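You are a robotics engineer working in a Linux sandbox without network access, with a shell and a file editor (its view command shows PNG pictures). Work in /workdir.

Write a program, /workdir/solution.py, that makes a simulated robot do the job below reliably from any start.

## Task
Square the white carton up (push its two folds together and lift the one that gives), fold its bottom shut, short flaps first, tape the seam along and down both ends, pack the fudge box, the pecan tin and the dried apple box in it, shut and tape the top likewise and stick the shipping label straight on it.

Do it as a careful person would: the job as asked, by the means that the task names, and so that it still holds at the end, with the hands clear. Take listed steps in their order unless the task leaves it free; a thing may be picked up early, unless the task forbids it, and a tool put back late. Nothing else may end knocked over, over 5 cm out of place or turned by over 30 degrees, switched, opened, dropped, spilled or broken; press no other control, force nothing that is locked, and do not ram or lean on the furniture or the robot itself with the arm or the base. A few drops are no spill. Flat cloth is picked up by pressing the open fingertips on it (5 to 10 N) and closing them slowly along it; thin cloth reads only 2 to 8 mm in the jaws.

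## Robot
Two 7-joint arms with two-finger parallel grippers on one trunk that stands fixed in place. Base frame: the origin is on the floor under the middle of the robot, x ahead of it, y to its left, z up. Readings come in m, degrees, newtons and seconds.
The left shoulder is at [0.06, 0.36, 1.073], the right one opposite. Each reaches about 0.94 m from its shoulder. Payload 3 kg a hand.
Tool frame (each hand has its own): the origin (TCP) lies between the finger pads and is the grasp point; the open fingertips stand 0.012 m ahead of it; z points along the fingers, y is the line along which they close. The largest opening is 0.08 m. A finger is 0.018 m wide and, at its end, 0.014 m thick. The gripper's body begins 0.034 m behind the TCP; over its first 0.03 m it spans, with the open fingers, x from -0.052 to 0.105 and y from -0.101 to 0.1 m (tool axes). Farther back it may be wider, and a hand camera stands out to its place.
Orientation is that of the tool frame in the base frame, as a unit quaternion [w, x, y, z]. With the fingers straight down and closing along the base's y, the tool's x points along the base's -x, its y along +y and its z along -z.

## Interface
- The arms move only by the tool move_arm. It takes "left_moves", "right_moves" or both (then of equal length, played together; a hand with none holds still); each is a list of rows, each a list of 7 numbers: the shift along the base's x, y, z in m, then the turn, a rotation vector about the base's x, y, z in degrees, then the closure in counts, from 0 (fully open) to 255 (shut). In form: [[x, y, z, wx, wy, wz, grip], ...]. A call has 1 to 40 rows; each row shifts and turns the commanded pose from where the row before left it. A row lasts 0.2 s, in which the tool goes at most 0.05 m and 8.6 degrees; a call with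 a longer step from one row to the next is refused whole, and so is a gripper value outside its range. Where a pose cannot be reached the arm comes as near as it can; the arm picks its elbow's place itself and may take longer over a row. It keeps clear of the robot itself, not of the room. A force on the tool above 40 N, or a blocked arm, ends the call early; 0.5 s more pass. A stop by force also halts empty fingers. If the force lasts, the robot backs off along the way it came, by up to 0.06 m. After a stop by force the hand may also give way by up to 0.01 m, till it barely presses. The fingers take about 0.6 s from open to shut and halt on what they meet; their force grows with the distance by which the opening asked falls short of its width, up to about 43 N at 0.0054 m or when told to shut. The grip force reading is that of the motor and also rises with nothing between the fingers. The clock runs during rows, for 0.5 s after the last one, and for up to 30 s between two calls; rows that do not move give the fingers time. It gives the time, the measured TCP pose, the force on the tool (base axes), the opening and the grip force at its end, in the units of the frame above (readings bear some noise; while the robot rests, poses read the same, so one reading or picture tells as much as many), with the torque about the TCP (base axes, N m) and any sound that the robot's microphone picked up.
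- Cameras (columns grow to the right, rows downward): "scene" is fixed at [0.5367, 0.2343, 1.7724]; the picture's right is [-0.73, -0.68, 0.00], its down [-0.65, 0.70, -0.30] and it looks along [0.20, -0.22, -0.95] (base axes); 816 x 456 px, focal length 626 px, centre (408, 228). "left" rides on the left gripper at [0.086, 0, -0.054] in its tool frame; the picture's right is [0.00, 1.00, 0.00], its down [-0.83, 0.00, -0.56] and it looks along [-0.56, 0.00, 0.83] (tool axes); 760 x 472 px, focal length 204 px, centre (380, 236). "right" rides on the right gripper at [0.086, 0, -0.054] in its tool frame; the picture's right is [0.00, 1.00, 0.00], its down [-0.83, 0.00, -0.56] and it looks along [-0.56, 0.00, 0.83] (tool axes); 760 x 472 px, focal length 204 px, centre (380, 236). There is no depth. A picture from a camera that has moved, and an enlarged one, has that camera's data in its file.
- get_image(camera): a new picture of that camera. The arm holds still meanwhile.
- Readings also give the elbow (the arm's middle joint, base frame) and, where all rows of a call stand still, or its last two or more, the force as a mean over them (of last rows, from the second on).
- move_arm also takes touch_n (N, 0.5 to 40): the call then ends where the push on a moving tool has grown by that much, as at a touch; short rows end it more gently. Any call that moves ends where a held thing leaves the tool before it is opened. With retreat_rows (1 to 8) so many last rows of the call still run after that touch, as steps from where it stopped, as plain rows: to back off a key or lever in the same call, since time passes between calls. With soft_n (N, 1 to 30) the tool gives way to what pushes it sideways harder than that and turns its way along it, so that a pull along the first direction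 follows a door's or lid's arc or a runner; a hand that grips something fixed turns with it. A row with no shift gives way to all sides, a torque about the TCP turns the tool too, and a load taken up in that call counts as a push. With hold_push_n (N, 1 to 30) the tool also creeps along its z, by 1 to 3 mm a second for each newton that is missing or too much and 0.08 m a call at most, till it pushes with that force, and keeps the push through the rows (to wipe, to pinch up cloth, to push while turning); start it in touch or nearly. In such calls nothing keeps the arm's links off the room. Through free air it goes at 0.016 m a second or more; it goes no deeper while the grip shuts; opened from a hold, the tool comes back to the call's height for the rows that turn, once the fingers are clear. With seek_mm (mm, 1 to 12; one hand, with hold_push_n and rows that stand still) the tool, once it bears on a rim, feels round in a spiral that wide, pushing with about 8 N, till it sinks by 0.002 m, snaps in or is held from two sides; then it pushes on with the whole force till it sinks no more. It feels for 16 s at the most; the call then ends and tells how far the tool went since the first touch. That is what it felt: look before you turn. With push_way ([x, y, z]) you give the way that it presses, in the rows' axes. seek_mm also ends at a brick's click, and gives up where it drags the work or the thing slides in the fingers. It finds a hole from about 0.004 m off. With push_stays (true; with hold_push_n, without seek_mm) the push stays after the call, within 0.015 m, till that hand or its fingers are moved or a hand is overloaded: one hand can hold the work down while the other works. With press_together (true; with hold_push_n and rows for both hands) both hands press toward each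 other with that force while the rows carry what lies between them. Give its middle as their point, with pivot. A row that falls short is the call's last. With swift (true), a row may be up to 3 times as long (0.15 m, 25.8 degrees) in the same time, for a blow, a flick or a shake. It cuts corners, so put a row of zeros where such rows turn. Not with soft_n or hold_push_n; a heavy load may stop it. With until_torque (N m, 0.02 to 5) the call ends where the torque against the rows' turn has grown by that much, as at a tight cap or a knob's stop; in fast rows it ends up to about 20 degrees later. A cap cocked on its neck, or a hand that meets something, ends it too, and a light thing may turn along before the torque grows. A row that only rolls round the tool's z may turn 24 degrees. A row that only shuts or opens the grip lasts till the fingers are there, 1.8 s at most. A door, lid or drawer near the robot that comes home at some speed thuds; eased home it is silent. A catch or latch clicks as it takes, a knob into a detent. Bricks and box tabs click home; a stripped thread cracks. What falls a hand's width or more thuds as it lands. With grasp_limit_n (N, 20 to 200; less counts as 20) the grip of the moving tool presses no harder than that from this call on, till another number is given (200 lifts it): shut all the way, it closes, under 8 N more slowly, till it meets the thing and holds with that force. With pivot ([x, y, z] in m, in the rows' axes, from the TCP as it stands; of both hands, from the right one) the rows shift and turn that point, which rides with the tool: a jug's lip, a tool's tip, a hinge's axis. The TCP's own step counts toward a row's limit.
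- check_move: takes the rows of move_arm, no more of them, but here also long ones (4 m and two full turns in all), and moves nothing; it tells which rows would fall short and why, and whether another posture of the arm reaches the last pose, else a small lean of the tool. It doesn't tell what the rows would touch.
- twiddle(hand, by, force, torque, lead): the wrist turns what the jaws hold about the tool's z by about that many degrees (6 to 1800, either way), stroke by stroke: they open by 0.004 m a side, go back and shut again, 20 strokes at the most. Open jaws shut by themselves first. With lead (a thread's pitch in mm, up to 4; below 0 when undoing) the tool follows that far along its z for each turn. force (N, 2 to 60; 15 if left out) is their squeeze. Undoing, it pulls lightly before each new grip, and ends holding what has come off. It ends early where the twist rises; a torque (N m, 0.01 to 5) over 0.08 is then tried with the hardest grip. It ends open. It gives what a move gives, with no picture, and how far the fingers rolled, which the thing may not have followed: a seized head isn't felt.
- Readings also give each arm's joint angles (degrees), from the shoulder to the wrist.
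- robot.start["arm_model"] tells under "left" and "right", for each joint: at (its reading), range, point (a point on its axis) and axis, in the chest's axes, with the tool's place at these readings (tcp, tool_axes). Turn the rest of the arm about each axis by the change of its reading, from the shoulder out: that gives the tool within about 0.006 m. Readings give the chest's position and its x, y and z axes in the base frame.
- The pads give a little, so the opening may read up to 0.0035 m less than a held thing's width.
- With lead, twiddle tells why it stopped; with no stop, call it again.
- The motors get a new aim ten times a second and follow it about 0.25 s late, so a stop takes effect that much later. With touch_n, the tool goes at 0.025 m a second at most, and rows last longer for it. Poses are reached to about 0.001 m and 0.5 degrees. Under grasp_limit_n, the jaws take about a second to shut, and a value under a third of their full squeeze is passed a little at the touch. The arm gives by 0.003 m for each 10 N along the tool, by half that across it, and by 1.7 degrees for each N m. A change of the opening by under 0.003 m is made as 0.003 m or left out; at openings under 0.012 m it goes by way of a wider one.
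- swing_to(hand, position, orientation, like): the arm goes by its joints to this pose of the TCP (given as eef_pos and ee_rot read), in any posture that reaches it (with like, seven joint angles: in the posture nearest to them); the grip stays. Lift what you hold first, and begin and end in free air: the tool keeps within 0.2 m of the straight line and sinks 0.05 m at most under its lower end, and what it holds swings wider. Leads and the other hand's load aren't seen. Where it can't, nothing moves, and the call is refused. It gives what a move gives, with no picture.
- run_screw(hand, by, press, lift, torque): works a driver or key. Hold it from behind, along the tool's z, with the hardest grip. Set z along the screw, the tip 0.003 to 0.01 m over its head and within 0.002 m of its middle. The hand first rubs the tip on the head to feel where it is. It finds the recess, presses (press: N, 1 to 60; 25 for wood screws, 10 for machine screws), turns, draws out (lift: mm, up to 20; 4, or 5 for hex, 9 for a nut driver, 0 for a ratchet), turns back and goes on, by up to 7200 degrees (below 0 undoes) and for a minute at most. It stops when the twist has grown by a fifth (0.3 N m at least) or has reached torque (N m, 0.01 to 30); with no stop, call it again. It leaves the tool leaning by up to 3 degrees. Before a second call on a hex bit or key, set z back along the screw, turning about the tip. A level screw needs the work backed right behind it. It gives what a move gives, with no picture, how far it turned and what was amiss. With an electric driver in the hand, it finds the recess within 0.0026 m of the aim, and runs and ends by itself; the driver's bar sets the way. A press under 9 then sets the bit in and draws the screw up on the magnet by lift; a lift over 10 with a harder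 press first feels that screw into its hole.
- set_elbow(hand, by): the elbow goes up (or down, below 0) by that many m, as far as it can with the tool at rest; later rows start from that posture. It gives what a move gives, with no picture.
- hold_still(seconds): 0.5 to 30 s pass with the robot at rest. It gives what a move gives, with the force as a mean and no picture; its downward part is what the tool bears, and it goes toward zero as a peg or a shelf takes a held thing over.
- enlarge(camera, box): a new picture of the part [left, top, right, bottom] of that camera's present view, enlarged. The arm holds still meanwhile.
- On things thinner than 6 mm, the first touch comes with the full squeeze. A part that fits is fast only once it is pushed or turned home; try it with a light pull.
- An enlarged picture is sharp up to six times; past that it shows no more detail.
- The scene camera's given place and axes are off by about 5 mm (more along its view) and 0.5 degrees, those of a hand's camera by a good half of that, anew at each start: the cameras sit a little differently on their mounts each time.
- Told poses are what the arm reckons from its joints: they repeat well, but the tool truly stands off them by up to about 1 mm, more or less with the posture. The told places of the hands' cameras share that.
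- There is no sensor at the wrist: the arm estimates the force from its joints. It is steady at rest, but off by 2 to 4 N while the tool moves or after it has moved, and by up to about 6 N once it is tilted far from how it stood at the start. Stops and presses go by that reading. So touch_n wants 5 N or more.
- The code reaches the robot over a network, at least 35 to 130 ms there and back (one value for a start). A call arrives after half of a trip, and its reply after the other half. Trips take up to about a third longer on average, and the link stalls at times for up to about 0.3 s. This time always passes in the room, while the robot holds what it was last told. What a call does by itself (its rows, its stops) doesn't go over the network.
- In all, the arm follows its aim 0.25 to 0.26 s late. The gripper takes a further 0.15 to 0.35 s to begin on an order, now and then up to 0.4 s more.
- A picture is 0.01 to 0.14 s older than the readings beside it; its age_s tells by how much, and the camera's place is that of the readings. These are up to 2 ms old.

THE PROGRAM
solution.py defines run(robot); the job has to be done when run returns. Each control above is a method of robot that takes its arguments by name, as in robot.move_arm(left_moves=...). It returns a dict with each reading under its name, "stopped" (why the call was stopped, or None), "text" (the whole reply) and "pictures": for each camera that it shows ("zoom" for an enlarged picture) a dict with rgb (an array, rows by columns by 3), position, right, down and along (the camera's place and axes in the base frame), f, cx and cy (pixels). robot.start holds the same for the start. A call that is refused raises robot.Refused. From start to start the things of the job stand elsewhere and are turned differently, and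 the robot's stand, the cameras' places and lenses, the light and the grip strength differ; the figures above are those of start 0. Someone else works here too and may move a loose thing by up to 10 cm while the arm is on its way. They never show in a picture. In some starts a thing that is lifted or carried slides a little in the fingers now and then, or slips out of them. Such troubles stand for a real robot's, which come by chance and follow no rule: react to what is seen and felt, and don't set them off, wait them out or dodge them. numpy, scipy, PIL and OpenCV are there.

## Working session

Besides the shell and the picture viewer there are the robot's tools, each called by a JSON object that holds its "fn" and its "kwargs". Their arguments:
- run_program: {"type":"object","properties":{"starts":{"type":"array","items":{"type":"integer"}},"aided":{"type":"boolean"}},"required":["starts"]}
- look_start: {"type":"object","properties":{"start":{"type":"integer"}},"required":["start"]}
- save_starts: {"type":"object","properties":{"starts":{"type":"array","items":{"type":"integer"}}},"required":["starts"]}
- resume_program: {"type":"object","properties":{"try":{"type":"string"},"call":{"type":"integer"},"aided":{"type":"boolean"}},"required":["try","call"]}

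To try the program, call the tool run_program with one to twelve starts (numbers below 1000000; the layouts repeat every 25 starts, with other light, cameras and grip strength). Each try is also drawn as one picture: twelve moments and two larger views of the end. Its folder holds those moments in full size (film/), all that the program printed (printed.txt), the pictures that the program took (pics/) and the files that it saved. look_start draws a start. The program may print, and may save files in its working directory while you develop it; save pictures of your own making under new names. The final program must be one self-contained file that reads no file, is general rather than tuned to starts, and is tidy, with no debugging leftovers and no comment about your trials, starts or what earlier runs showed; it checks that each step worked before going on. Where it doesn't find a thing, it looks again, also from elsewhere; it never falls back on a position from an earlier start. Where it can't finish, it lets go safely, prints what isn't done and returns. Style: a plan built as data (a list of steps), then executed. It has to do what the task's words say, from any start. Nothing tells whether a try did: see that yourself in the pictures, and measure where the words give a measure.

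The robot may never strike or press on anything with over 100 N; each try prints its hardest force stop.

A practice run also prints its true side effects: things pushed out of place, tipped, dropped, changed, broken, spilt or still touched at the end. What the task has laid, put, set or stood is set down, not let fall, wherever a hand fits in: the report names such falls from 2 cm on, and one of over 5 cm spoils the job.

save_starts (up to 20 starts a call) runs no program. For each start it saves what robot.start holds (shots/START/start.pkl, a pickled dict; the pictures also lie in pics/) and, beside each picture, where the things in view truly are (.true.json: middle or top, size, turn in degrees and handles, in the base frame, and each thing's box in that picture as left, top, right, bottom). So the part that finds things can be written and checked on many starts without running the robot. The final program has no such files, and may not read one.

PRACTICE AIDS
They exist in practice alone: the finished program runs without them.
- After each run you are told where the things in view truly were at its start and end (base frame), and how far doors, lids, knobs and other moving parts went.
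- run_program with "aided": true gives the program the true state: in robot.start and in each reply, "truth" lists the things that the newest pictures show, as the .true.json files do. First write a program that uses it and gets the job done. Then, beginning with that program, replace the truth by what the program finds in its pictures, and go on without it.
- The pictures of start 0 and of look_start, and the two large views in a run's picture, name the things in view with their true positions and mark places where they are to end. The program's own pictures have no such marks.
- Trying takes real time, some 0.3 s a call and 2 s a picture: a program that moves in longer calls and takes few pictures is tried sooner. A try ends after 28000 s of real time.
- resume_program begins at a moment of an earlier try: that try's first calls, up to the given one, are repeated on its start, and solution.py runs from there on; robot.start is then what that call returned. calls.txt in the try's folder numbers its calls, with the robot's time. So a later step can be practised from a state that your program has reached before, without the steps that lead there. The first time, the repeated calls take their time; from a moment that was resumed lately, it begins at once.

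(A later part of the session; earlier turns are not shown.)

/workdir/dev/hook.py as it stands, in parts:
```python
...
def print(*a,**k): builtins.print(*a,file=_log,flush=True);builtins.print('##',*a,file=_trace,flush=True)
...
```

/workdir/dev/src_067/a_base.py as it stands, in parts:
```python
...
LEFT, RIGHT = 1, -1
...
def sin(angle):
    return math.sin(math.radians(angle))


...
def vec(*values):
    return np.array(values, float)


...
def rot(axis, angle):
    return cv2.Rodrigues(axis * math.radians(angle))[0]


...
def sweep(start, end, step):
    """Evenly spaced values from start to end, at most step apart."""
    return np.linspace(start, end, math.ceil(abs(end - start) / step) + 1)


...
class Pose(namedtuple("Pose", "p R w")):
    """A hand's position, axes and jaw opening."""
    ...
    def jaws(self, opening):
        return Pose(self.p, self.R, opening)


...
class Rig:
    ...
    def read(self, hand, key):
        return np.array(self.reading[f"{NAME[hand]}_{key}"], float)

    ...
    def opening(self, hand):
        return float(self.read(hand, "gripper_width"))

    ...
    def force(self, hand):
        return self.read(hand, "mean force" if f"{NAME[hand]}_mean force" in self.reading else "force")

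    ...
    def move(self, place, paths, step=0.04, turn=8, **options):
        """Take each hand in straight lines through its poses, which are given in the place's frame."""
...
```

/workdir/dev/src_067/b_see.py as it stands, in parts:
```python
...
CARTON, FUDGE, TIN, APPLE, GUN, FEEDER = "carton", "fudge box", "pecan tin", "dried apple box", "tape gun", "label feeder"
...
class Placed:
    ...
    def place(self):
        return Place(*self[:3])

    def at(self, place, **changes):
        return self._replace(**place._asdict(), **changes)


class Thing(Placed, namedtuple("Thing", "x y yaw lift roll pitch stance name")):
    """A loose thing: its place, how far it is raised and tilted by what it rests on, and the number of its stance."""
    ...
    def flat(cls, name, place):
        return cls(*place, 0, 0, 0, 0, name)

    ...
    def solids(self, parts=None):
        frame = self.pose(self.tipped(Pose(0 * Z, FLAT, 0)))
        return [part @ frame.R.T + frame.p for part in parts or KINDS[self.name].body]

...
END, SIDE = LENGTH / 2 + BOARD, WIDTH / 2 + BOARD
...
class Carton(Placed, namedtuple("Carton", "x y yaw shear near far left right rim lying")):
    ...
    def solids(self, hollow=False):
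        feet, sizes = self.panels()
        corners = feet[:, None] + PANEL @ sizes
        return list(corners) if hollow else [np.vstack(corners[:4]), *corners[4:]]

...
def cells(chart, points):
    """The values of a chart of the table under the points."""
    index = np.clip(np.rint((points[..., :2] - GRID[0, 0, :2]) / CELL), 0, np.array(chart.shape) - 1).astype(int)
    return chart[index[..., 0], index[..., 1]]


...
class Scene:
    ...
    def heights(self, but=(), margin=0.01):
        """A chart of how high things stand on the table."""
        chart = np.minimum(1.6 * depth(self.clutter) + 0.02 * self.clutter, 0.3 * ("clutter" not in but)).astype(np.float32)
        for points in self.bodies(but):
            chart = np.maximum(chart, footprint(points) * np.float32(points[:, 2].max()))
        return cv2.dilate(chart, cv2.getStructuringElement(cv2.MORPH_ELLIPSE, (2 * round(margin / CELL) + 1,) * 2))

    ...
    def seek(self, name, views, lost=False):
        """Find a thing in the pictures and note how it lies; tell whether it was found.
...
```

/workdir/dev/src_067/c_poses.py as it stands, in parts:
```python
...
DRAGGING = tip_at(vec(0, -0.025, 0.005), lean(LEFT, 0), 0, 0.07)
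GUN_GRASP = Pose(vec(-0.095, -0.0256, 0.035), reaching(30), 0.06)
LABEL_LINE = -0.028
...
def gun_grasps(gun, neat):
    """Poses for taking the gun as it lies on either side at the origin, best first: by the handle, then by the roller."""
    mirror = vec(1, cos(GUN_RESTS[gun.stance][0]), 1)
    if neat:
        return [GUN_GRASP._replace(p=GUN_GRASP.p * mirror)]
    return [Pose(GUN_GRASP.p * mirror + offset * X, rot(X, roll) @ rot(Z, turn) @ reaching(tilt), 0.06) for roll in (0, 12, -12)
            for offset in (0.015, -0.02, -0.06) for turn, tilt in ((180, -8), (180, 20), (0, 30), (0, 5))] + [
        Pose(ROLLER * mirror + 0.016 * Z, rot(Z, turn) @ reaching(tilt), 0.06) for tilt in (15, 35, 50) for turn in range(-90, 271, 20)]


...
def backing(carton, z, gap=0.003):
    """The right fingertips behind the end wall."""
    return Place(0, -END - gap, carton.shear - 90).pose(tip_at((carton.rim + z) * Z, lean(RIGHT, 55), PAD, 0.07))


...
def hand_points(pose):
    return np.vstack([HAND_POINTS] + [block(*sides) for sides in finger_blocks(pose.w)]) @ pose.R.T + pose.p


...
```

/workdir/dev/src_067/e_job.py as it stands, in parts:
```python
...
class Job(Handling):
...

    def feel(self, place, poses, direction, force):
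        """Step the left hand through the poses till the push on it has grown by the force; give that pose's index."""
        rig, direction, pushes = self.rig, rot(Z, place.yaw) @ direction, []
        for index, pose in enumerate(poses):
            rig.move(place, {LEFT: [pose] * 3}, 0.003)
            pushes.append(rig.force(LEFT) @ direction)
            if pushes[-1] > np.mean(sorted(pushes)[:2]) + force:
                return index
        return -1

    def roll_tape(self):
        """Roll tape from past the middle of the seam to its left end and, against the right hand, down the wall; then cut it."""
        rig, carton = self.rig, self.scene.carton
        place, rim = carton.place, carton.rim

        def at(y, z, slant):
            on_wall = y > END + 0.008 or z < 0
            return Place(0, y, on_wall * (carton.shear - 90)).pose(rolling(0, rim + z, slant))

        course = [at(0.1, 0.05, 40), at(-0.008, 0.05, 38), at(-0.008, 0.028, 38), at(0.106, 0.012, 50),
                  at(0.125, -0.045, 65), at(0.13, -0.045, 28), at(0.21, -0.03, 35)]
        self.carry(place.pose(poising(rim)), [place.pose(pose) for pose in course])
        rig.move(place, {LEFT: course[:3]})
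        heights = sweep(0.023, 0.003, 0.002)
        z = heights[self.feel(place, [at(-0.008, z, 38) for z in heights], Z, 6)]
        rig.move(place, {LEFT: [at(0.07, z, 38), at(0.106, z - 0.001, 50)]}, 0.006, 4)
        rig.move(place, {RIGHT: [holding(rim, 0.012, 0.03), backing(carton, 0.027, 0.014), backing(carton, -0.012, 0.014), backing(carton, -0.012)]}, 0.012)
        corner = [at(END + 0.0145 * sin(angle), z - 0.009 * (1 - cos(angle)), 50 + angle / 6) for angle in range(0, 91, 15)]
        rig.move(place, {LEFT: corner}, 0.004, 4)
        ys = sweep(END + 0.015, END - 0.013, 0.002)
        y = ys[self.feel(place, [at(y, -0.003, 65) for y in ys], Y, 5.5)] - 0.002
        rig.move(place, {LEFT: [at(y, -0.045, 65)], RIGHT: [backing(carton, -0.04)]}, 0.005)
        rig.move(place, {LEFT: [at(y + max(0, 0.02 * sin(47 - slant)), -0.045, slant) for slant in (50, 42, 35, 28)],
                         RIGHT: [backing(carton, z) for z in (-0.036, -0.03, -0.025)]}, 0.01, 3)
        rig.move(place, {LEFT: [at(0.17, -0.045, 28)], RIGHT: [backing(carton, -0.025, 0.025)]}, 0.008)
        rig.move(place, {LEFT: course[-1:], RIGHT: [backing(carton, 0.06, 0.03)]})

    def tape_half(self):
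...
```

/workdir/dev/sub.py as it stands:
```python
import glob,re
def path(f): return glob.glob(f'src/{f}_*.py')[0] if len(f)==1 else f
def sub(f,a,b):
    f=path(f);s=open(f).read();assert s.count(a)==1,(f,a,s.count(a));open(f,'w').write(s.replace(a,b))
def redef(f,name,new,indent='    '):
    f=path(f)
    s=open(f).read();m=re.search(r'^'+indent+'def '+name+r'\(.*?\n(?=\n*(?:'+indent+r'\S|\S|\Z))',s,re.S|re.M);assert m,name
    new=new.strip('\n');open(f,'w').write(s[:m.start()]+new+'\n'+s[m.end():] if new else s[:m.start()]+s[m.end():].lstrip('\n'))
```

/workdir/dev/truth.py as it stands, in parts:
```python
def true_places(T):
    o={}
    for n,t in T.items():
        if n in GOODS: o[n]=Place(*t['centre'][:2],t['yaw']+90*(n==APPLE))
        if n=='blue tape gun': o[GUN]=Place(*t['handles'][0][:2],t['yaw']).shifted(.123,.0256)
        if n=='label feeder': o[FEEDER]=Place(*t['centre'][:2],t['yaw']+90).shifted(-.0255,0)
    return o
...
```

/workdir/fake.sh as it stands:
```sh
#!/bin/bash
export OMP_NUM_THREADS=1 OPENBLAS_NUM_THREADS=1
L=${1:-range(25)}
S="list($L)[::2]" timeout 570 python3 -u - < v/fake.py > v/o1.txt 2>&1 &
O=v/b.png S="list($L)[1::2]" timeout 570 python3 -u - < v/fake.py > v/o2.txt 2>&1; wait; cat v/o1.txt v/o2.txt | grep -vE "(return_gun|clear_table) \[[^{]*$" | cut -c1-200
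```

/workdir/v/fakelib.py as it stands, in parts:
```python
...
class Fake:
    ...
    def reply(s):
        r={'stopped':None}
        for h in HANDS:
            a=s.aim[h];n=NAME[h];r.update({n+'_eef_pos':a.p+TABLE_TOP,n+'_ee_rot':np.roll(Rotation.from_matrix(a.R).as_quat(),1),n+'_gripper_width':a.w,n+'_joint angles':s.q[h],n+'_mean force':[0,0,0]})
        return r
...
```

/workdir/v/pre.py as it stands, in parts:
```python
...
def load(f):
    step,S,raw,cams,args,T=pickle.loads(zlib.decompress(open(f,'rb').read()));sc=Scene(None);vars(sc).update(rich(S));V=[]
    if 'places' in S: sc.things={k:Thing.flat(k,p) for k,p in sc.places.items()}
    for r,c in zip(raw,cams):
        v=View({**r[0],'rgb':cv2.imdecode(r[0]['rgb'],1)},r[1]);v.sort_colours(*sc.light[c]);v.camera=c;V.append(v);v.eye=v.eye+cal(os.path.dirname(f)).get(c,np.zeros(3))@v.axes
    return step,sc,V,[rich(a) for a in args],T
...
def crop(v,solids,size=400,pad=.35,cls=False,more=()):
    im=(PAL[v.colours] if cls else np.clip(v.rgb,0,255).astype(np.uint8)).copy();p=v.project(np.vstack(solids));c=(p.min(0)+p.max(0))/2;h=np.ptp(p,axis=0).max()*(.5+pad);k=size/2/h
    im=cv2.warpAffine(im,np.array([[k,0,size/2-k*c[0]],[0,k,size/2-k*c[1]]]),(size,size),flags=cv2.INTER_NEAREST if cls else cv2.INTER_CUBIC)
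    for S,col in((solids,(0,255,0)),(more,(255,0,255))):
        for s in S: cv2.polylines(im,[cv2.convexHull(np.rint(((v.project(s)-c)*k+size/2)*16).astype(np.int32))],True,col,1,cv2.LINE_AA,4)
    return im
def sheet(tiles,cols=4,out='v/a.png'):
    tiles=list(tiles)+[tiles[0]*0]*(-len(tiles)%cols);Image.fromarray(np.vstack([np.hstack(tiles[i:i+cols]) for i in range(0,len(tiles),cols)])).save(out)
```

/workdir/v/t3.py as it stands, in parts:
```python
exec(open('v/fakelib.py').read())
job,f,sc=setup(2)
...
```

View /workdir/v/a.png

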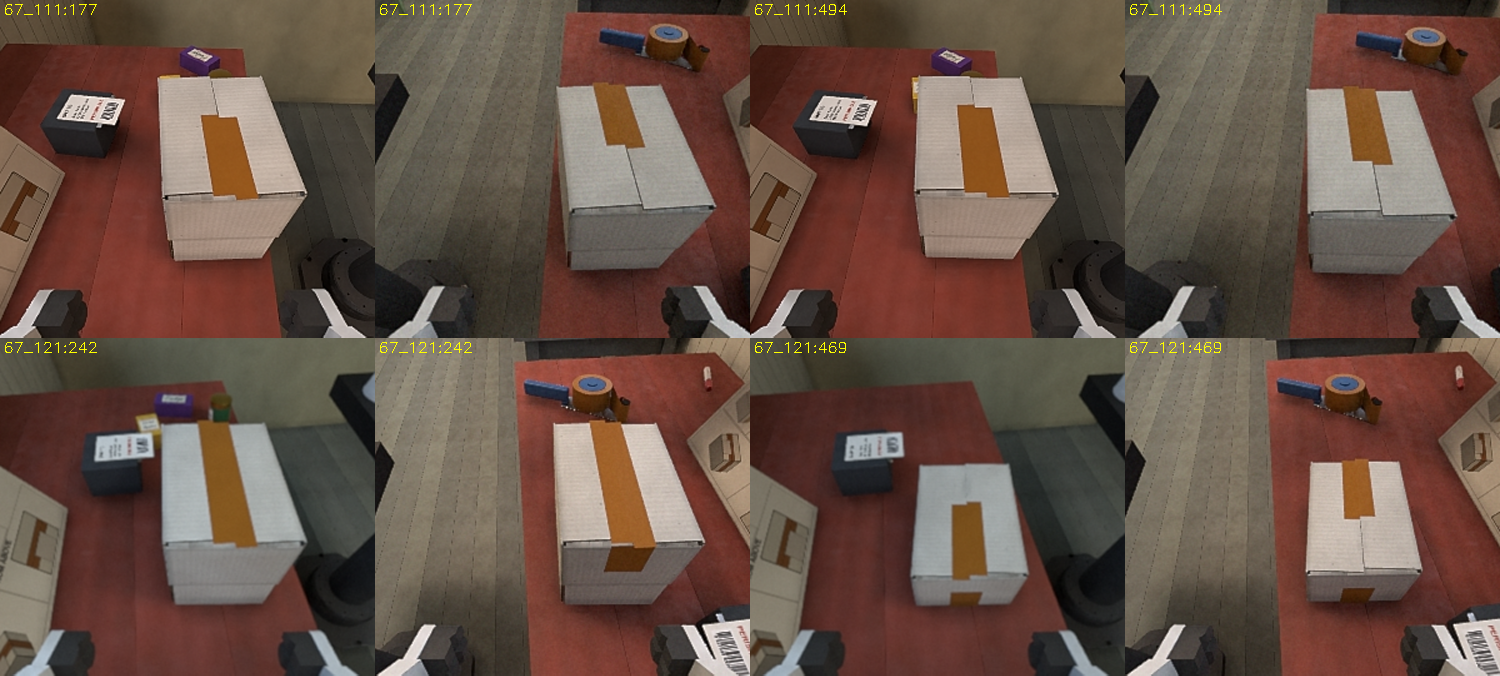

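```bash
cd /workdir && for s in 111 121 101 122; do echo == $s; grep -E "roll_tape|feel|carton " runs/067_start$s/trace.txt | awk '/feel/{c++; last=$0; next} {if(c){split(last,a,"|"); printf "   feel x%d %s\n",c,substr(a[2],1,42); c=0} if($0~/carton/ && prev~/roll_tape/) print substr($0,8,60); prev=$0}' | head -16; done
```

```text
== 111
   feel x7 l p[684 142 372] w22.1 F[-0 2 4] q[101 46 
   feel x15 l p[678 323 291] w25.7 F[-0 5 -4] q[79 31 
carton 177 [0.694 0.043 4.104] [87 90 90 90 90]  err [1 -2 -
   feel x7 l p[681 134 373] w22.1 F[-0 0 6] q[102 48 
   feel x15 l p[674 316 291] w25.7 F[-0 5 -4] q[82 32 
carton 238 [0.695 0.035 5.125] [87 90 90 90 90]  err [1 -1 0
   feel x8 l p[679 126 372] w22.1 F[-0 2 4] q[102 47 
   feel x15 l p[669 308 291] w26.1 F[-1 6 -4] q[84 33 
carton 300 [0.695 0.029 6.425] [87 90 90 90 90]  err [1 -2 1
   feel x7 l p[678 119 373] w22.1 F[-1 1 3] q[-84 -32
   feel x15 l p[663 301 290] w25.7 F[-1 6 -4] q[-99 -1
carton 363 [0.694 0.023 7.442] [87 90 90 90 90]  err [1 -1 0
   feel x7 l p[684 144 373] w22.1 F[-0 2 3] q[86 16 -
   feel x15 l p[691 325 292] w26.1 F[0 5 -4] q[60 17 -
carton 433 [0.688 0.045 0.257] [87 90 90 90 90]  err [0 -1 1
   feel x7 l p[682 137 373] w22.1 F[-0 2 4] q[84 16 -
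== 121
   feel x6 l p[651 226 374] w22.1 F[-1 1 6] q[-64 -14
   feel x15 l p[655 409 291] w25.4 F[-3 4 -2] q[-61 6 
carton 180 [0.658 0.127 1.541] [87 90 90 90 90]  err [-0 2 1
   feel x7 l p[661 223 373] w22.1 F[-3 2 7] q[-36 -1 
   feel x5 l p[675 425 291] w22.1 F[-1 7 -3] q[-45 9 
carton 242 [ 0.66   0.129 -2.055] [87 90 90 90 90]  err [-0 
   feel x7 l p[661 222 373] w22.1 F[-2 -0 7] q[-47 -2
   feel x11 l p[674 413 292] w24.0 F[-2 6 -1] q[-56 10
carton 295 [ 0.656  0.128 -2.055] [87 90 90 90 90]  err [-0 
   feel x8 l p[667 226 298] w22.1 F[-1 1 6] q[-50 14 
   feel x7 l p[682 425 218] w22.3 F[-2 5 -2] q[-78 42
carton 469 [ 0.66   0.132 -6.65 ] [93 90 90 90 90]  err [-1 
   feel x7 l p[666 227 300] w22.1 F[-2 2 6] q[-46 11 
   feel x15 l p[681 409 219] w25.4 F[-1 5 -4] q[-68 30
carton 528 [ 0.66   0.13  -7.696] [93 90 90 90 90]  err [-0 
   feel x9 l p[661 228 297] w22.1 F[-0 0 7] q[-44 9 5
== 101
   feel x7 l p[660 219 373] w22.1 F[-3 0 8] q[-74 -17
   feel x12 l p[653 409 292] w23.4 F[-1 5 -3] q[-64 5 
carton 125 [0.671 0.122 4.87 ] [87 90 90 90 90]  err [0 -2 -
   feel x7 l p[658 208 373] w22.1 F[-2 0 6] q[-73 -16
   feel x7 l p[650 407 292] w22.4 F[-1 4 -2] q[-63 4 
carton 192 [0.667 0.114 3.831] [87 90 90 90 90]  err [0 -2 1
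   feel x8 l p[664 220 298] w22.1 F[1 -1 4] q[16 6 -2
   feel x7 l p[662 419 218] w22.1 F[1 4 -4] q[-2 14 -
carton 367 [ 0.667  0.123 -1.279] [93 90 90 90 90]  err [0 -
   feel x8 l p[675 210 298] w22.1 F[-1 -2 4] q[18 8 -
   feel x9 l p[675 404 220] w22.8 F[-1 5 -3] q[0 15 -
carton 429 [ 0.675  0.114 -2.811] [93 90 90 90 90]  err [1 -
== 122
   feel x8 l p[599 289 371] w22.0 F[1 0 5] q[10 -12 -
   feel x7 l p[586 488 291] w22.0 F[-1 5 -3] q[8 -4 -
carton 142 [0.616 0.195 6.17 ] [87 90 90 90 90]  err [0 -0 1
   feel x7 l p[600 286 373] w22.0 F[-1 -0 2] q[9 -13 
   feel x5 l p[601 488 291] w22.0 F[-2 5 -6] q[4 -0 -
carton 205 [0.612 0.192 2.556] [87 90 90 90 90]  err [0 -0 1
   feel x8 l p[607 294 298] w22.0 F[-2 -2 4] q[-6 -6 
   feel x13 l p[597 480 220] w24.0 F[-2 5 -4] q[-19 8 
carton 389 [0.616 0.198 0.514] [93 90 90 90 90]  err [0 -0 0
   feel x9 l p[631 286 298] w22.0 F[-1 -1 4] q[10 -2 
   feel x6 l p[632 487 220] w22.0 F[-1 4 -6] q[-8 14 
carton 451 [ 0.633  0.192 -2.568] [93 90 90 90 90]  err [1 0
```

```bash
cd /workdir; sed -n 20,50p src/b_see.py | cut -c1-200; cat > /tmp/t.py <<'EOF'
import pickle,glob,numpy as np
for d in sorted(glob.glob('runs/067_*'))+sorted(glob.glob('runs/064_*')):
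    S,R=pickle.load(open(d+'/rows.pkl','rb'))
    g=[r[3] for r in R if .0215<r[3]['left_gripper_width']<.027 and r[3]['left_grasp_force']>15]
    if not g: continue
    pr=[r for r in g if r['left_gripper_width']>.0226 and 'left_mean force' in r]
    print(d[5:],'grip %.0f'%np.median([r['left_grasp_force'] for r in g]),'pried n',len(pr),'T',np.round([r['left_wrist_torque'][0] for r in pr[:9]],2))
S,R=pickle.load(open('runs/067_start111/rows.pkl','rb'))
for r in R:
    r=r[3]
    if 279<r['clock']<330: print(round(r['clock']),np.round(r['left_wrist_torque'],2),np.round(r.get('left_mean force',r['left_force']),1),r['left_gripper_width'],end=' | ')
EOF
python3 - < /tmp/t.py
```

```text
CARTON, FUDGE, TIN, APPLE, GUN, FEEDER = "carton", "fudge box", "pecan tin", "dried apple box", "tape gun", "label feeder"
GOODS = {FUDGE: (0.1, 0.052, 0.036), TIN: (0.056, 0.056, 0.062), APPLE: (0.085, 0.05, 0.04)}
LOOSE = (*GOODS, GUN)
BODY = {name: [block((-0.5, 0.5), (-0.5, 0.5), (0, 1)) * size] for name, size in GOODS.items()}
# The gun's frame has its origin under the roll's hub and x along the handle; the feeder's is that of its label.
HANDLE = block((-0.183, -0.056), (-0.0366, -0.0146), (0.012, 0.046))
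ROLLER = vec(0.112, -0.0596, 0.029)
GUN_BODY = [HANDLE, drum(0.006, 0, 0.053, (0, 0.058)), drum(*ROLLER[:2], 0.012, (0, 0.058))]
TAPE_SPAN = np.vstack([block([x], [y], (0.005, 0.053)) for x, y in ((0.046, 0.035), (0.121, -0.052))])
LABEL = block((-0.057, 0.057), (-0.038, 0.038), [0.075])
FEEDER_BODY = [block((-0.033, 0.085), (-0.06, 0.06), (0, 0.075)), LABEL]
# A stance is a way in which a thing can rest: how it is tipped over, and the turn after which it looks the same.
FLAT = np.eye(3)
BOX_STANCES = [(FLAT, 180), (rot(X, 90), 180), (rot(X, 90) @ rot(Z, 90), 180)]
# The gun may also lie on its other side, its belly, its back or its nose: so far rolled round its handle, and pitched.
GUN_RESTS = [(0, 0), (180, 0), (90, -7), (-90, -20), (-90, 49)]
# layers: (convex solids, colour votes) to match in pictures; body: blocks to keep clear of.
Kind = namedtuple("Kind", "layers body stances")
KINDS = {
    GUN: Kind([([HANDLE, drum(0.006, 0, 0.036, [0.058])], votes([BLUE], [WHITE, SLATE, DARK, *TAPE])),
               ([*GUN_BODY, TAPE_SPAN], votes([BLUE, *TAPE], [WHITE, SLATE, DARK]))],
              GUN_BODY, [(rot(Y, pitch) @ rot(X, roll), 360) for roll, pitch in GUN_RESTS]),
    FUDGE: Kind([(BODY[FUDGE], votes([PURPLE], [WHITE, SLATE, DARK]))], BODY[FUDGE], BOX_STANCES),
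    TIN: Kind([([drum(0, 0, 0.028, (0, 0.062))], votes([GREEN, YELLOW], [WHITE, DARK, ORANGE]))],
              BODY[TIN], [(FLAT, 1), (rot(X, 90), 180)]),
    APPLE: Kind([(BODY[APPLE], votes([YELLOW], [WHITE, DARK, ORANGE]))], BODY[APPLE], BOX_STANCES),
    FEEDER: Kind([(FEEDER_BODY, votes([SLATE, DARK], [WHITE, BLUE])), ([LABEL], 2 * votes([WHITE]))], FEEDER_BODY, [(FLAT, 360)]),
}


067_start100 grip 28 pried n 8 T [0.92 0.93 0.96 0.92 0.97 0.98 1.1  0.96]
067_start101 grip 28 pried n 5 T [0.88 0.72 0.88 0.94 0.78]
067_start102 grip 37 pried n 0 T []
067_start104 grip 40 pried n 0 T []
067_start110 grip 44 pried n 0 T []
067_start111 grip 21 pried n 63 T [0.78 0.78 0.78 0.72 0.72 0.81 0.84 0.75 0.87]
067_start115 grip 45 pried n 0 T []
067_start118 grip 36 pried n 0 T []
067_start119 grip 28 pried n 13 T [0.76 0.8  0.64 0.69 0.71 0.7  0.78 0.54 0.56]
067_start121 grip 23 pried n 29 T [1.11 1.08 1.08 1.06 1.19 1.18 1.15 1.1  1.17]
067_start122 grip 31 pried n 5 T [1.06 1.07 1.05 1.07 1.13]
067_start123 grip 39 pried n 0 T []
064_start12 grip 33 pried n 0 T []
064_start13 grip 42 pried n 0 T []
064_start14 grip 39 pried n 0 T []
064_start16 grip 31 pried n 0 T []
064_start17 grip 43 pried n 0 T []
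064_start20 grip 44 pried n 0 T []
064_start3 grip 33 pried n 0 T []
064_start5 grip 27 pried n 7 T [0.87 1.02 1.   1.08 1.17 1.2  1.16]
064_start6 grip 21 pried n 9 T [0.36 0.44 0.41 0.44 0.53 0.52 0.56 0.62 0.56]
064_start7 grip 25 pried n 15 T [0.65 0.73 0.63 0.62 0.56 0.62 0.69 0.78 0.65]
064_start8 grip 44 pried n 0 T []
064_start9 grip 27 pried n 0 T []
280 [ 0.32 -0.13  0.12] [ 1.4  0.9 -3.6] 0.0221 | 281 [ 0.35 -0.13  0.21] [ 0.6  1.  -3.8] 0.0221 | 282 [ 0.43 -0.11  0.08] [-0.6  1.4 -3.6] 0.0221 | 283 [0.49 0.1  0.2 ] [ 0.9  0.9 -3.5] 0.0221 | 284 [0.43 0.15 0.16] [ 0.6  0.9 -3.2] 0.0221 | 286 [0.39 0.03 0.03] [ 0.5  1.8 -3.4] 0.0221 | 287 [0.14 0.02 0.11] [-0.   1.2 -0.8] 0.0221 | 288 [-0.27  0.06  0.18] [-0.4  1.7  3.5] 0.0221 | 294 [-0.01  0.03  0.04] [0.  1.7 0.5] 0.0221 | 297 [-0.11  0.04  0.08] [0.3 2.2 1.3] 0.0221 | 302 [ 0.54 -0.01 -0.02] [-0.2  2.  -3.7] 0.0221 | 303 [ 0.39 -0.04  0.04] [ 0.6  1.3 -3. ] 0.0221 | 305 [0.42 0.15 0.02] [ 0.4  2.4 -2.8] 0.0221 | 306 [0.47 0.21 0.01] [ 0.3  3.6 -2.2] 0.0221 | 307 [0.72 0.16 0.24] [ 0.2  4.2 -3.2] 0.0221 | 308 [0.68 0.23 0.31] [ 0.   3.8 -3.2] 0.0224 | 309 [0.78 0.04 0.29] [ 0.2  4.  -3.1] 0.0228 | 310 [0.78 0.13 0.17] [ 0.4  4.3 -2.9] 0.0228 | 312 [ 0.78  0.14 -0.11] [ 0.7  4.6 -4. ] 0.0234 | 313 [ 0.72 -0.04  0.08] [ 0.6  5.5 -4.4] 0.0234 | 314 [ 0.72 -0.11  0.12] [ 0.4  6.1 -5. ] 0.0238 | 315 [ 0.81 -0.16  0.19] [ 0.5  5.6 -4.9] 0.0244 | 316 [ 0.84 -0.19  0.2 ] [ 0.5  6.1 -4.6] 0.0244 | 318 [ 0.75 -0.25  0.15] [ 1.3  5.8 -5.2] 0.0251 | 319 [ 0.87 -0.12  0.12] [ 0.3  5.6 -4.5] 0.0254 | 320 [ 0.81 -0.1   0.17] [-0.4  4.8 -4.3] 0.0257 | 322 [ 0.84 -0.01  0.46] [-1.3  4.3 -1.9] 0.0261 | 326 [ 1.07 -0.24  0.17] [0.5 8.5 3.7] 0.0261 | 328 [ 0.38 -0.03  0.26] [-1.9  1.5 -2.8] 0.0224 | 329 [ 0.46 -0.17  0.28] [-0.5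 -0.4 -3.6] 0.0224 | 
```

```bash
cd /workdir && cat > /tmp/e.py <<'EOF'
exec(open('dev/sub.py').read())
sub('c','GUN_GRASP = Pose(vec(-0.095,','GUN_GRASP = Pose(vec(-0.084,')
sub('c','for offset in (0.015, -0.02, -0.06)','for offset in (0.004, -0.03, -0.07)')
redef('e','feel','''
    def feel(self, place, poses, direction, force):
        """Step the gun through the poses till the push on it has grown by the force or pries the jaws; give that pose's index."""
        rig, direction, pushes, shut = self.rig, rot(Z, place.yaw) @ direction, [], self.rig.opening(LEFT)
        for index, pose in enumerate(poses):
            rig.move(place, {LEFT: [pose] * 3}, 0.003)
            pushes.append(rig.force(LEFT) @ direction)
            if pushes[-1] > np.mean(sorted(pushes)[:2]) + force or rig.opening(LEFT) > shut + 0.0006:
                return index
        return -1
''')
sub('e','''        course = [at(0.1, 0.05, 40), at(-0.008, 0.05, 38), at(-0.008, 0.028, 38), at(0.106, 0.012, 50),
                  at(0.125, -0.045, 65),''','''        # The more level the gun, the harder it can press on the wall without turning in the jaws.
        chart, hands = self.scene.heights([GUN, CARTON]), {slant: hand_points(place.pose(at(0.125, -0.053, slant))) for slant in (82, 74)}
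        level = next((slant for slant, points in hands.items() if (points[:, 2] > cells(chart, points)).all()), 66)
        course = [at(0.1, 0.05, 40), at(-0.008, 0.05, 38), at(-0.008, 0.028, 38), at(0.106, 0.012, 50),
                  at(0.125, -0.045, level),''')
sub('e','''        rig.move(place, {LEFT: corner}, 0.004, 4)
        ys = sweep(END + 0.015, END - 0.013, 0.002)
        y = ys[self.feel(place, [at(y, -0.003, 65) for y in ys], Y, 5.5)] - 0.002
        rig.move(place, {LEFT: [at(y, -0.045, 65)], RIGHT: [backing(carton, -0.04)]}, 0.005)
        rig.move(place, {LEFT: [at(y + max(0, 0.02 * sin(47 - slant)), -0.045, slant) for slant in (50, 42, 35, 28)],
                         RIGHT: [backing(carton, z) for z in (-0.036, -0.03, -0.025)]}, 0.01, 3)
''','''        rig.move(place, {LEFT: corner}, 0.004, 4)
        ys = sweep(END + 0.018, END - 0.014, 0.002)
        rig.move(place, {LEFT: [at(ys[0], -0.002, slant) for slant in sweep(65, level, 6)[1:]]}, 0.012)
        y = ys[self.feel(place, [at(y, -0.002, level) for y in ys], Y, 5.5)] - 0.0025
        rig.move(place, {LEFT: [at(y, -0.045, level)], RIGHT: [backing(carton, -0.04)]}, 0.005)
        slants = sweep(level, 28, 7)[1:]
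        rig.move(place, {LEFT: [at(y + max(0, 0.02 * sin(47 - slant)), -0.045, slant) for slant in slants],
                         RIGHT: [backing(carton, np.interp(slant, (35, 55), (-0.025, -0.04))) for slant in slants]}, 0.013, 3.6)
''')
EOF
python3 - < /tmp/e.py; ./fake.sh
```

```text
0 station [0.675 0.125 0.   ] D 0.783
   6 tape_half EXC Trouble('the tape gun is askew in the hand')
   t 183 6 swings 1l 2l 3l
2 station [0.615 0.17  0.   ] D 0.767
   6 tape_half EXC Trouble('the tape gun is askew in the hand')
   t 241 7 swings 1l 1r 2r 3l
4 station [0.67 0.13 0.  ] D 0.782
   6 tape_half EXC Trouble('the tape gun is askew in the hand')
   t 163 6 swings 1l 1r 2l 3l
6 station [0.655 0.16  0.   ] D 0.79
   6 tape_half EXC Trouble('the tape gun is askew in the hand')
   t 264 8 swings 1l 2l 2r
8 station [0.67 0.13 0.  ] D 0.782
   6 tape_half EXC Trouble('the tape gun is askew in the hand')
   t 212 7 swings 1l 1r 2l 3l
10 station [0.68  0.105 5.   ] D 0.775
   6 tape_half EXC Trouble('the tape gun is askew in the hand')
   t 176 5 swings 1l 2l
12 station [0.69 0.11 0.  ] D 0.786
   6 tape_half EXC Trouble('the tape gun is askew in the hand')
   t 162 5 swings 1l 2l 3l
14 station [0.63  0.095 0.   ] D 0.729
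   6 tape_half EXC Trouble('the tape gun is askew in the hand')
   t 207 6 swings 1l 2l 3l
16 station [0.65  0.165 0.   ] D 0.79
   6 tape_half EXC Trouble('the tape gun is askew in the hand')
   t 247 6 swings 1l 2l 2r
18 station [0.66  0.185 5.   ] D 0.811
   6 tape_half EXC Trouble('the tape gun is askew in the hand')
   t 233 8 swings 1l 2l 3l
20 station [0.62  0.375 5.   ] D 0.924
   5 fold_long_flaps  {'missr': [0.015, '[25 62 25 68 90 54 117] 0.056', 'fold_long_flaps:22']}
   6 tape_half EXC Trouble('the tape gun is askew in the hand')
   t 211 11 swings 1l 2r 3l
22 station [0.62  0.195 0.   ] D 0.788
   6 tape_half EXC Trouble('the tape gun is askew in the hand')
   t 222 5 swings 1l 1r 2l 2r
24 station [0.66 0.14 0.  ] D 0.781
   6 tape_half EXC Trouble('the tape gun is askew in the hand')
   t 198 6 swings 1l 1r 2l 2r
1 station [0.68 0.12 0.  ] D 0.784
   6 tape_half EXC Trouble('the tape gun is askew in the hand')
   t 166 5 swings 1l 1r 2l 3l
3 station [0.66 0.14 0.  ] D 0.781
   6 tape_half EXC Trouble('the tape gun is askew in the hand')
   t 250 8 swings 1l 1r 2l 2r 3l
5 station [0.67  0.115 0.   ] D 0.773
   6 tape_half EXC Trouble('the tape gun is askew in the hand')
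   t 195 5 swings 1l 1r 2l 2r 3l
7 station [0.645 0.185 5.   ] D 0.8
   6 tape_half EXC Trouble('the tape gun is askew in the hand')
   t 234 8 swings 1l 2l 3l
9 station [0.67 0.13 0.  ] D 0.782
   6 tape_half EXC Trouble('the tape gun is askew in the hand')
   t 175 5 swings 1l 1r 2r 3l
11 station [0.69 0.11 0.  ] D 0.786
   6 tape_half EXC Trouble('the tape gun is askew in the hand')
   t 222 6 swings 1l 2r
13 station [0.68 0.18 0.  ] D 0.822
   6 tape_half EXC Trouble('the tape gun is askew in the hand')
   t 229 6 swings 1l 2l 2r
15 station [0.67 0.13 0.  ] D 0.782
   6 tape_half EXC Trouble('the tape gun is askew in the hand')
   t 234 7 swings 1l 2l 3l
17 station [0.595 0.22  0.   ] D 0.789
   6 tape_half EXC Trouble('the tape gun is askew in the hand')
   t 183 7 swings 1l 2l 3l
19 station [0.67 0.13 0.  ] D 0.782
   6 tape_half EXC Trouble('the tape gun is askew in the hand')
   t 241 8 swings 1l 2l 3l
21 station [ 0.655  0.13  -5.   ] D 0.771
   6 tape_half EXC Trouble('the tape gun is askew in the hand')
   t 251 7 swings 1l 1r 2l 2r
23 station [ 0.665  0.045 -5.   ] D 0.728
   6 tape_half EXC Trouble('the tape gun is askew in the hand')
   t 234 6 swings 1l 1r 2l 2r
```

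```bash
cd /workdir && sed -n '/^class Scene/,$p' src/b_see.py | sed -n '1,/def fit_carton/p' | cut -c1-190; cat v/pre.py
```

```text
class Scene:
    """What is known of the table and the things on it."""

    def __init__(self, rig):
        self.rig, self.light, self.mount_errors = rig, {}, {hand: [] for hand in HANDS}
        self.things, self.carton = {}, None
        self.table = self.clutter = np.zeros(GRID.shape[:2], bool)

    def look(self, *hands):
        views = []
        for hand in hands:
            view, pose, errors = View(self.rig.picture(hand), self.rig.solids(hand)), self.rig.pose(hand), self.mount_errors[hand]
            if hand not in self.light:
                self.light[hand] = view.table_light()
            if len(errors) < 5 and pose.w > 0.075:
                errors.append(view.mount_error(pose))
            view.eye += pose.R @ np.median(errors, axis=0)
            view.sort_colours(*self.light[hand])
            views.append(view)
        return views

    def bodies(self, but=()):
        parts = [part for name, thing in self.things.items() if name not in but for part in thing.solids()]
        return parts + (self.carton.solids(self.carton.spread) if self.carton and CARTON not in but else [])

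    def heights(self, but=(), margin=0.01):
        """A chart of how high things stand on the table."""
        chart = np.minimum(1.6 * depth(self.clutter) + 0.02 * self.clutter, 0.3 * ("clutter" not in but)).astype(np.float32)
        for points in self.bodies(but):
            chart = np.maximum(chart, footprint(points) * np.float32(points[:, 2].max()))
        return cv2.dilate(chart, cv2.getStructuringElement(cv2.MORPH_ELLIPSE, (2 * round(margin / CELL) + 1,) * 2))

    def heights_of(self, name):
        return self.heights(but=[other for other in (*KINDS, CARTON, "clutter") if other != name])

    def chart_table(self, views):
        red = np.any([view.sample(view.colours, GRID, HIDDEN) == RED for view in views], axis=0)
        top = patches(red, 0.025, 0.01) | self.table
        if not top.any():
            raise Trouble("the table is not in sight")
        self.table = footprint(GRID[top])

    def chart_clutter(self, views):
        """Chart whatever stands on the table besides the things of the job."""
        bare, taken = np.zeros((2, *GRID.shape[:2]), bool)
        for view in views:
            colours = view.sample(np.where(view.cover(self.bodies(), 8), np.uint8(HIDDEN), view.colours), GRID, HIDDEN)
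            bare |= colours == RED
            taken |= (colours != RED) & (colours != HIDDEN)
        self.clutter = patches(taken & ~bare & (depth(self.table) > 0.025), 0.015, 0.0005)

    def peaks(self, views, ballots, height, size, near):
        """The likeliest spots on the table for a thing of that size."""
        charts = [view.sample(np.maximum(ballot, 0), GRID + height * Z) for view, ballot in zip(views, ballots)]
        chart = cv2.blur((np.max(charts, axis=0) + np.mean(charts, axis=0)) * (self.table & ~self.clutter), (round(size / CELL),) * 2)
        if near:
            chart[np.linalg.norm(GRID[..., :2] - near[:2], axis=2) > 0.15] = 0
        spots, floor = [], 0.2 * chart.max()
        while len(spots) < 4 and chart.max() > floor:
            spots.append(GRID[np.unravel_index(chart.argmax(), chart.shape)][:2])
            chart[np.linalg.norm(GRID[..., :2] - spots[-1], axis=2) < 1.3 * size] = 0
        return spots

    def ballots(self, views, table, name):
        """Each picture's votes on a thing, without those that the other things account for."""
        ballots, carton = [], self.carton
        for view in views:
            ballot, covered = table[view.colours], view.cover(self.bodies([name]), 2)
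            telling = np.isin(view.colours, (PURPLE, GREEN, BLUE))
            if name in GOODS:
                yellow = view.cover(self.bodies([name, FUDGE, FEEDER, CARTON]), 2)
                if carton and not carton.spread:
                    yellow |= view.cover(carton.solids(), 2)
                telling |= ~yellow
            ballots.append(ballot * (~covered | (view.colours == RED) | (telling & (ballot > 0))))
        return ballots

    def seek(self, name, views, lost=False):
        """Find a thing in the pictures and note how it lies; tell whether it was found.

        One that is lost may lie anywhere, in any stance and on anything."""
        kind, last = KINDS[name], None if lost else self.things.get(name)
        ballots = [self.ballots(views, table, name) for _, table in kind.layers]
        outline, lift, found = np.vstack(kind.layers[0][0]), last.lift if last else 0, []
        fallen = lost or bool(last and last.askew)
        for spot in self.peaks(views, ballots[0], lift + 0.8 * outline[:, 2].max(), np.ptp(outline[:, 1]), last):
            around = [Place(*spot, yaw).point(outline + lift * Z) for yaw in range(0, 360, 45)]
            layers = [(solids, [Evidence(view, ballot, around, 0.04) for view, ballot in zip(views, layer)])
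                      for (solids, _), layer in zip(kind.layers, ballots)]
            stances = range(len(kind.stances)) if fallen else [last.stance if last else 0]
            thing = max(fit_thing(Thing(*spot, 0, lift, 0, 0, stance, name), layers, fallen) for stance in stances)[1]
            if fallen and not cells(self.heights([name], 0), thing.roof()).any():
                floor = FLOOR * self.carton.holds(thing)
                thing = max(fit_thing(Thing(*thing[:3], floor, 0, 0, stance, name), layers, False) for stance in stances)[1]
            fits = [match(items, thing.solids(solids)) for solids, items in layers]
            if min(fit.pro for fit in fits) > 0.15:
                found.append((fits[-1].pro - 2 * fits[-1].contra - 1.5 * fits[-1].spill, thing))
        quality, thing = max(found, default=(0, None))
        if quality > 0.05:
            self.things[name] = thing
        return quality > 0.05

    def confirms(self, name, views):
        """Whether the pictures bear out that a thing lies as noted."""
        solids, table = KINDS[name].layers[0]
        parts = self.things[name].solids(solids)
        return match([Evidence(view, ballot, parts, 0.02) for view, ballot in zip(views, self.ballots(views, table, name))], parts).contra < 0.2

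    def fit_carton(self, views, guesses, flat=False):
import glob,pickle,time,zlib,os
exec(compile(''.join(open(f).read() for f in sorted(glob.glob('src/*.py'))),'sol','exec'))
exec(open('dev/truth.py').read())
from PIL import Image
np.set_printoptions(precision=3,suppress=True,linewidth=170)
def I(v): return '['+' '.join(f'{x:.0f}' for x in v)+']'
L=pickle.load(open('dev/layouts.pkl','rb'))
class R_:
    def __init__(s,S): s.start=S
rig=Rig(R_(L[0][4]))
def rich(x):
    if isinstance(x,tuple) and x and isinstance(x[0],str) and x[0][0]=='@': return globals()[x[0][1:]](*x[1])
    if isinstance(x,dict): return {k:rich(v) for k,v in x.items()}
    return x
CAL={}
def cal(d):
    if d not in CAL:
        CAL[d]={}
        if 54<=int(d[5:8])<=55 and not os.environ.get('NOCAL'):
            V=load(d+'/see_003_flat.pk')[2];S,rows=pickle.load(open(d+'/rows.pkl','rb'));r=Rig(R_(S));r.reading=rows[0][3]
            CAL[d]={v.camera:v.axes@r.pose(v.camera).R@v.mount_error(r.pose(v.camera)) for v in V}
    return CAL[d]
def load(f):
    step,S,raw,cams,args,T=pickle.loads(zlib.decompress(open(f,'rb').read()));sc=Scene(None);vars(sc).update(rich(S));V=[]
    if 'places' in S: sc.things={k:Thing.flat(k,p) for k,p in sc.places.items()}
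    for r,c in zip(raw,cams):
        v=View({**r[0],'rgb':cv2.imdecode(r[0]['rgb'],1)},r[1]);v.sort_colours(*sc.light[c]);v.camera=c;V.append(v);v.eye=v.eye+cal(os.path.dirname(f)).get(c,np.zeros(3))@v.axes
    return step,sc,V,[rich(a) for a in args],T
PAL=np.array([(255,255,255),(150,40,40),(160,60,220),(60,120,255),(0,200,0),(240,220,0),(255,130,0),(110,130,160),(40,40,40),(0,90,90)],np.uint8)
def crop(v,solids,size=400,pad=.35,cls=False,more=()):
    im=(PAL[v.colours] if cls else np.clip(v.rgb,0,255).astype(np.uint8)).copy();p=v.project(np.vstack(solids));c=(p.min(0)+p.max(0))/2;h=np.ptp(p,axis=0).max()*(.5+pad);k=size/2/h
    im=cv2.warpAffine(im,np.array([[k,0,size/2-k*c[0]],[0,k,size/2-k*c[1]]]),(size,size),flags=cv2.INTER_NEAREST if cls else cv2.INTER_CUBIC)
    for S,col in((solids,(0,255,0)),(more,(255,0,255))):
        for s in S: cv2.polylines(im,[cv2.convexHull(np.rint(((v.project(s)-c)*k+size/2)*16).astype(np.int32))],True,col,1,cv2.LINE_AA,4)
    return im
def sheet(tiles,cols=4,out='v/a.png'):
    tiles=list(tiles)+[tiles[0]*0]*(-len(tiles)%cols);Image.fromarray(np.vstack([np.hstack(tiles[i:i+cols]) for i in range(0,len(tiles),cols)])).save(out)
```

```bash
cd /workdir && cat > /tmp/e.py <<'EOF'
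exec(open('dev/sub.py').read())
sub('v/fakelib.py',"n+'_gripper_width':a.w,","n+'_gripper_width':max(a.w,(.022 if s.job.held.name==GUN else .05) if s.job.held and s.job.held.hand==h else 0),")
EOF
python3 - < /tmp/e.py; ./fake.sh | grep -v "^   t " | awk '/station/{st=$1; next} {print st, $0}' | cut -c1-190
cat > /tmp/t.py <<'EOF'
exec(open('v/pre.py').read())
tiles=[]
for n in (497,514):
    step,sc,V,args,T=load(glob.glob(f'runs/067_start100/see_{n}_*')[0]);was=sc.things[GUN];sc.seek(GUN,V);g=sc.things[GUN];t=Thing.flat(GUN,true_places(T)[GUN])
    print(np.array(was[:3]),np.array(g[:3]),np.array(t[:3]),len(V))
    for v in V[:1]: tiles+=[crop(v,t.solids(),380,.2,False,g.solids()),crop(v,t.solids(),380,.2,True,g.solids())]
sheet(tiles)
EOF
python3 - < /tmp/t.py; sed -n '/^def fit_thing/,/^def [a-z_]*(/p' src/b_see.py; sed -n '/^class Evidence/,/^def fit_thing/p' src/b_see.py
```

```text
6    18 tape_half  {'jumpl': [36.345, '[-89 31 92 126 117 7 -110]', 'roll_tape:15<tape_half:8']}
12    14 pack  {'jumpr': [44.512, '[-72 -6 65 154 13 17 -186]', 'carry:11<pack:9']}
14    18 tape_half  {'jumpl': [78.826, '[-147 3 162 130 162 14 -123]', 'roll_tape:15<tape_half:8'], 'missl': [0.016, '[-144 1 162 127 162 12 -121] 0.354', 'roll_tape:15<tape_half:8']}
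14    20 tape_half  {'jumpl': [78.826, '[-147 3 162 130 162 14 -123]', 'roll_tape:15<tape_half:8'], 'missl': [0.016, '[-144 1 162 127 162 12 -121] 0.354', 'roll_tape:15<tape_half:8']}
20    5 fold_long_flaps  {'missr': [0.015, '[25 62 25 68 90 54 117] 0.056', 'fold_long_flaps:22']}
20    7 spin  {'missr': [0.016, '[37 80 22 27 -8 43 -206] -0.003', 'spin:17']}
20    11 spread_short_flaps  {'missr': [0.014, '[63 80 -74 31 90 80 117] -0.015', 'spread_short_flaps:4']}
20    17 fold_long_flaps  {'missr': [0.004, '[25 70 24 64 90 57 117] 0.045', 'fold_long_flaps:22']}
20    19 spin  {'missr': [0.032, '[36 82 22 34 -8 34 -207] -0.011', 'spin:17']}
7    18 tape_half  {'jumpl': [46.956, '[-98 34 97 128 133 4 -128]', 'roll_tape:15<tape_half:8'], 'missl': [0.006, '[-152 3 162 130 162 14 -123] 0.367', 'roll_tape:15<tape_half:8']}
23    17 fold_long_flaps  {'hitr': [0.01, ([ 0.682, -0.185,  0.068]), 'fold_long_flaps:27']}
[  0.783   0.527 -25.656] [   0.793    0.527 -164.438] [  0.785   0.525 -26.   ] 1
[  0.784   0.527 -24.562] [  0.768   0.537 -24.344] [  0.785   0.525 -26.   ] 1
def fit_thing(guess, layers, fallen):
    """The score and the state of the thing near the guess that best fits the evidence for its layers."""
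    def score(values):
        thing = Thing(*values, *guess[6:])
        area = sum(item.score(parts) for solids, items in layers for parts in [thing.solids(solids)] for item in items)
        sunk = max(0, -min(part[:, 2].min() for part in thing.solids())) if fallen else 0
        return area - abs(area) * (0.03 * bool(guess.stance) + abs(values[3:]) @ (0.5, 0.001, 0.001) + 5 * sunk)

    steps = np.diag((0.02, 0.02, 14 * (guess.period > 1), 0.02, 14, 14))
    start = max((climb(score, guess._replace(yaw=yaw)[:6], steps[:3], 2) for yaw in range(0, guess.period, 30)), key=lambda end: end[1])[0]
    if fallen:
        rays = [item.view.eye - (*start[:2], 0) for item in layers[0][1]]
        steps = np.vstack([steps] + [0.02 * vec(x / z, y / z, 0, 1, 0, 0) for x, y, z in rays])
    values, top = climb(score, start, steps if fallen else steps[:3] / 4, 5)
    return top, Thing(*values, *guess[6:])._replace(yaw=wrap(values[2], guess.period))


CELL = 0.005
GRID = np.dstack(np.meshgrid(np.arange(0.2, 1.35, CELL), np.arange(-0.95, 1.15, CELL), 0.0, indexing="ij"))


def cells(chart, points):
class Evidence:
    """The votes of the pixels of one picture around some solids."""

    def __init__(self, view, ballot, solids, margin):
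        points = np.vstack(solids)
        self.view, self.pixel = view, max((points.mean(0) - view.eye) @ view.axes[2], 0.05) / view.focal
        pixels, size = view.project(points), np.array(ballot.shape[::-1])
        self.corner = np.clip(pixels.min(0) - margin / self.pixel, 0, size - 2).astype(int)
        end = np.clip(pixels.max(0) + margin / self.pixel, self.corner + 2, size).astype(int)
        self.ballot = ballot[self.corner[1]:end[1], self.corner[0]:end[0]]
        self.soft = cv2.GaussianBlur(self.ballot, (0, 0), 2)

    def mask(self, solids):
        return self.view.draw(np.zeros(self.soft.shape, np.uint8), solids, self.corner)

    def score(self, solids):
        """The area that speaks for the solids less that against them, in square centimetres."""
        mask = self.mask(solids)
        return cv2.mean(self.soft, mask)[0] * cv2.countNonZero(mask) * (100 * self.pixel) ** 2

    def tally(self, solids):
        """Pixel counts: for and against inside the outline, all inside, and for and against just outside."""
        mask = self.mask(solids)
        rim, band = (cv2.dilate(mask, np.ones((2 * int(width / self.pixel) + 1,) * 2)) for width in (0.003, 0.012))
        inside, outside = self.ballot[mask > 0], self.ballot[band > rim]
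        return vec((inside > 0).sum(), (inside < 0).sum(), inside.size, (outside > 0).sum(), (outside < 0).sum() + 0.2 * outside.size)


# Shares of the pixels: for a thing and against it inside its outline, and for it just outside.
Match = namedtuple("Match", "pro contra spill")


def match(evidence, solids):
    pro, contra, inside, spill, clean = sum(item.tally(solids) for item in evidence)
    return Match(pro / (inside + 1), contra / (inside + 1), spill / (spill + clean + 1))


def climb(score, start, steps, levels):
    """Pattern search for the values with the highest score, by steps that halve from level to level."""
    best, steps = np.array(start, float), np.vstack([steps, -steps])
    top = score(best)
    for level in range(levels):
        for _ in range(10):
            before = best
            for change in steps / 2 ** level:
                if change.any() and (value := score(best + change)) > top:
                    best, top = best + change, value
            if best is before:
                break
            if (value := score(2 * best - before)) > top:
                best, top = 2 * best - before, value
    return best, top


def fit_thing(guess, layers, fallen):
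```

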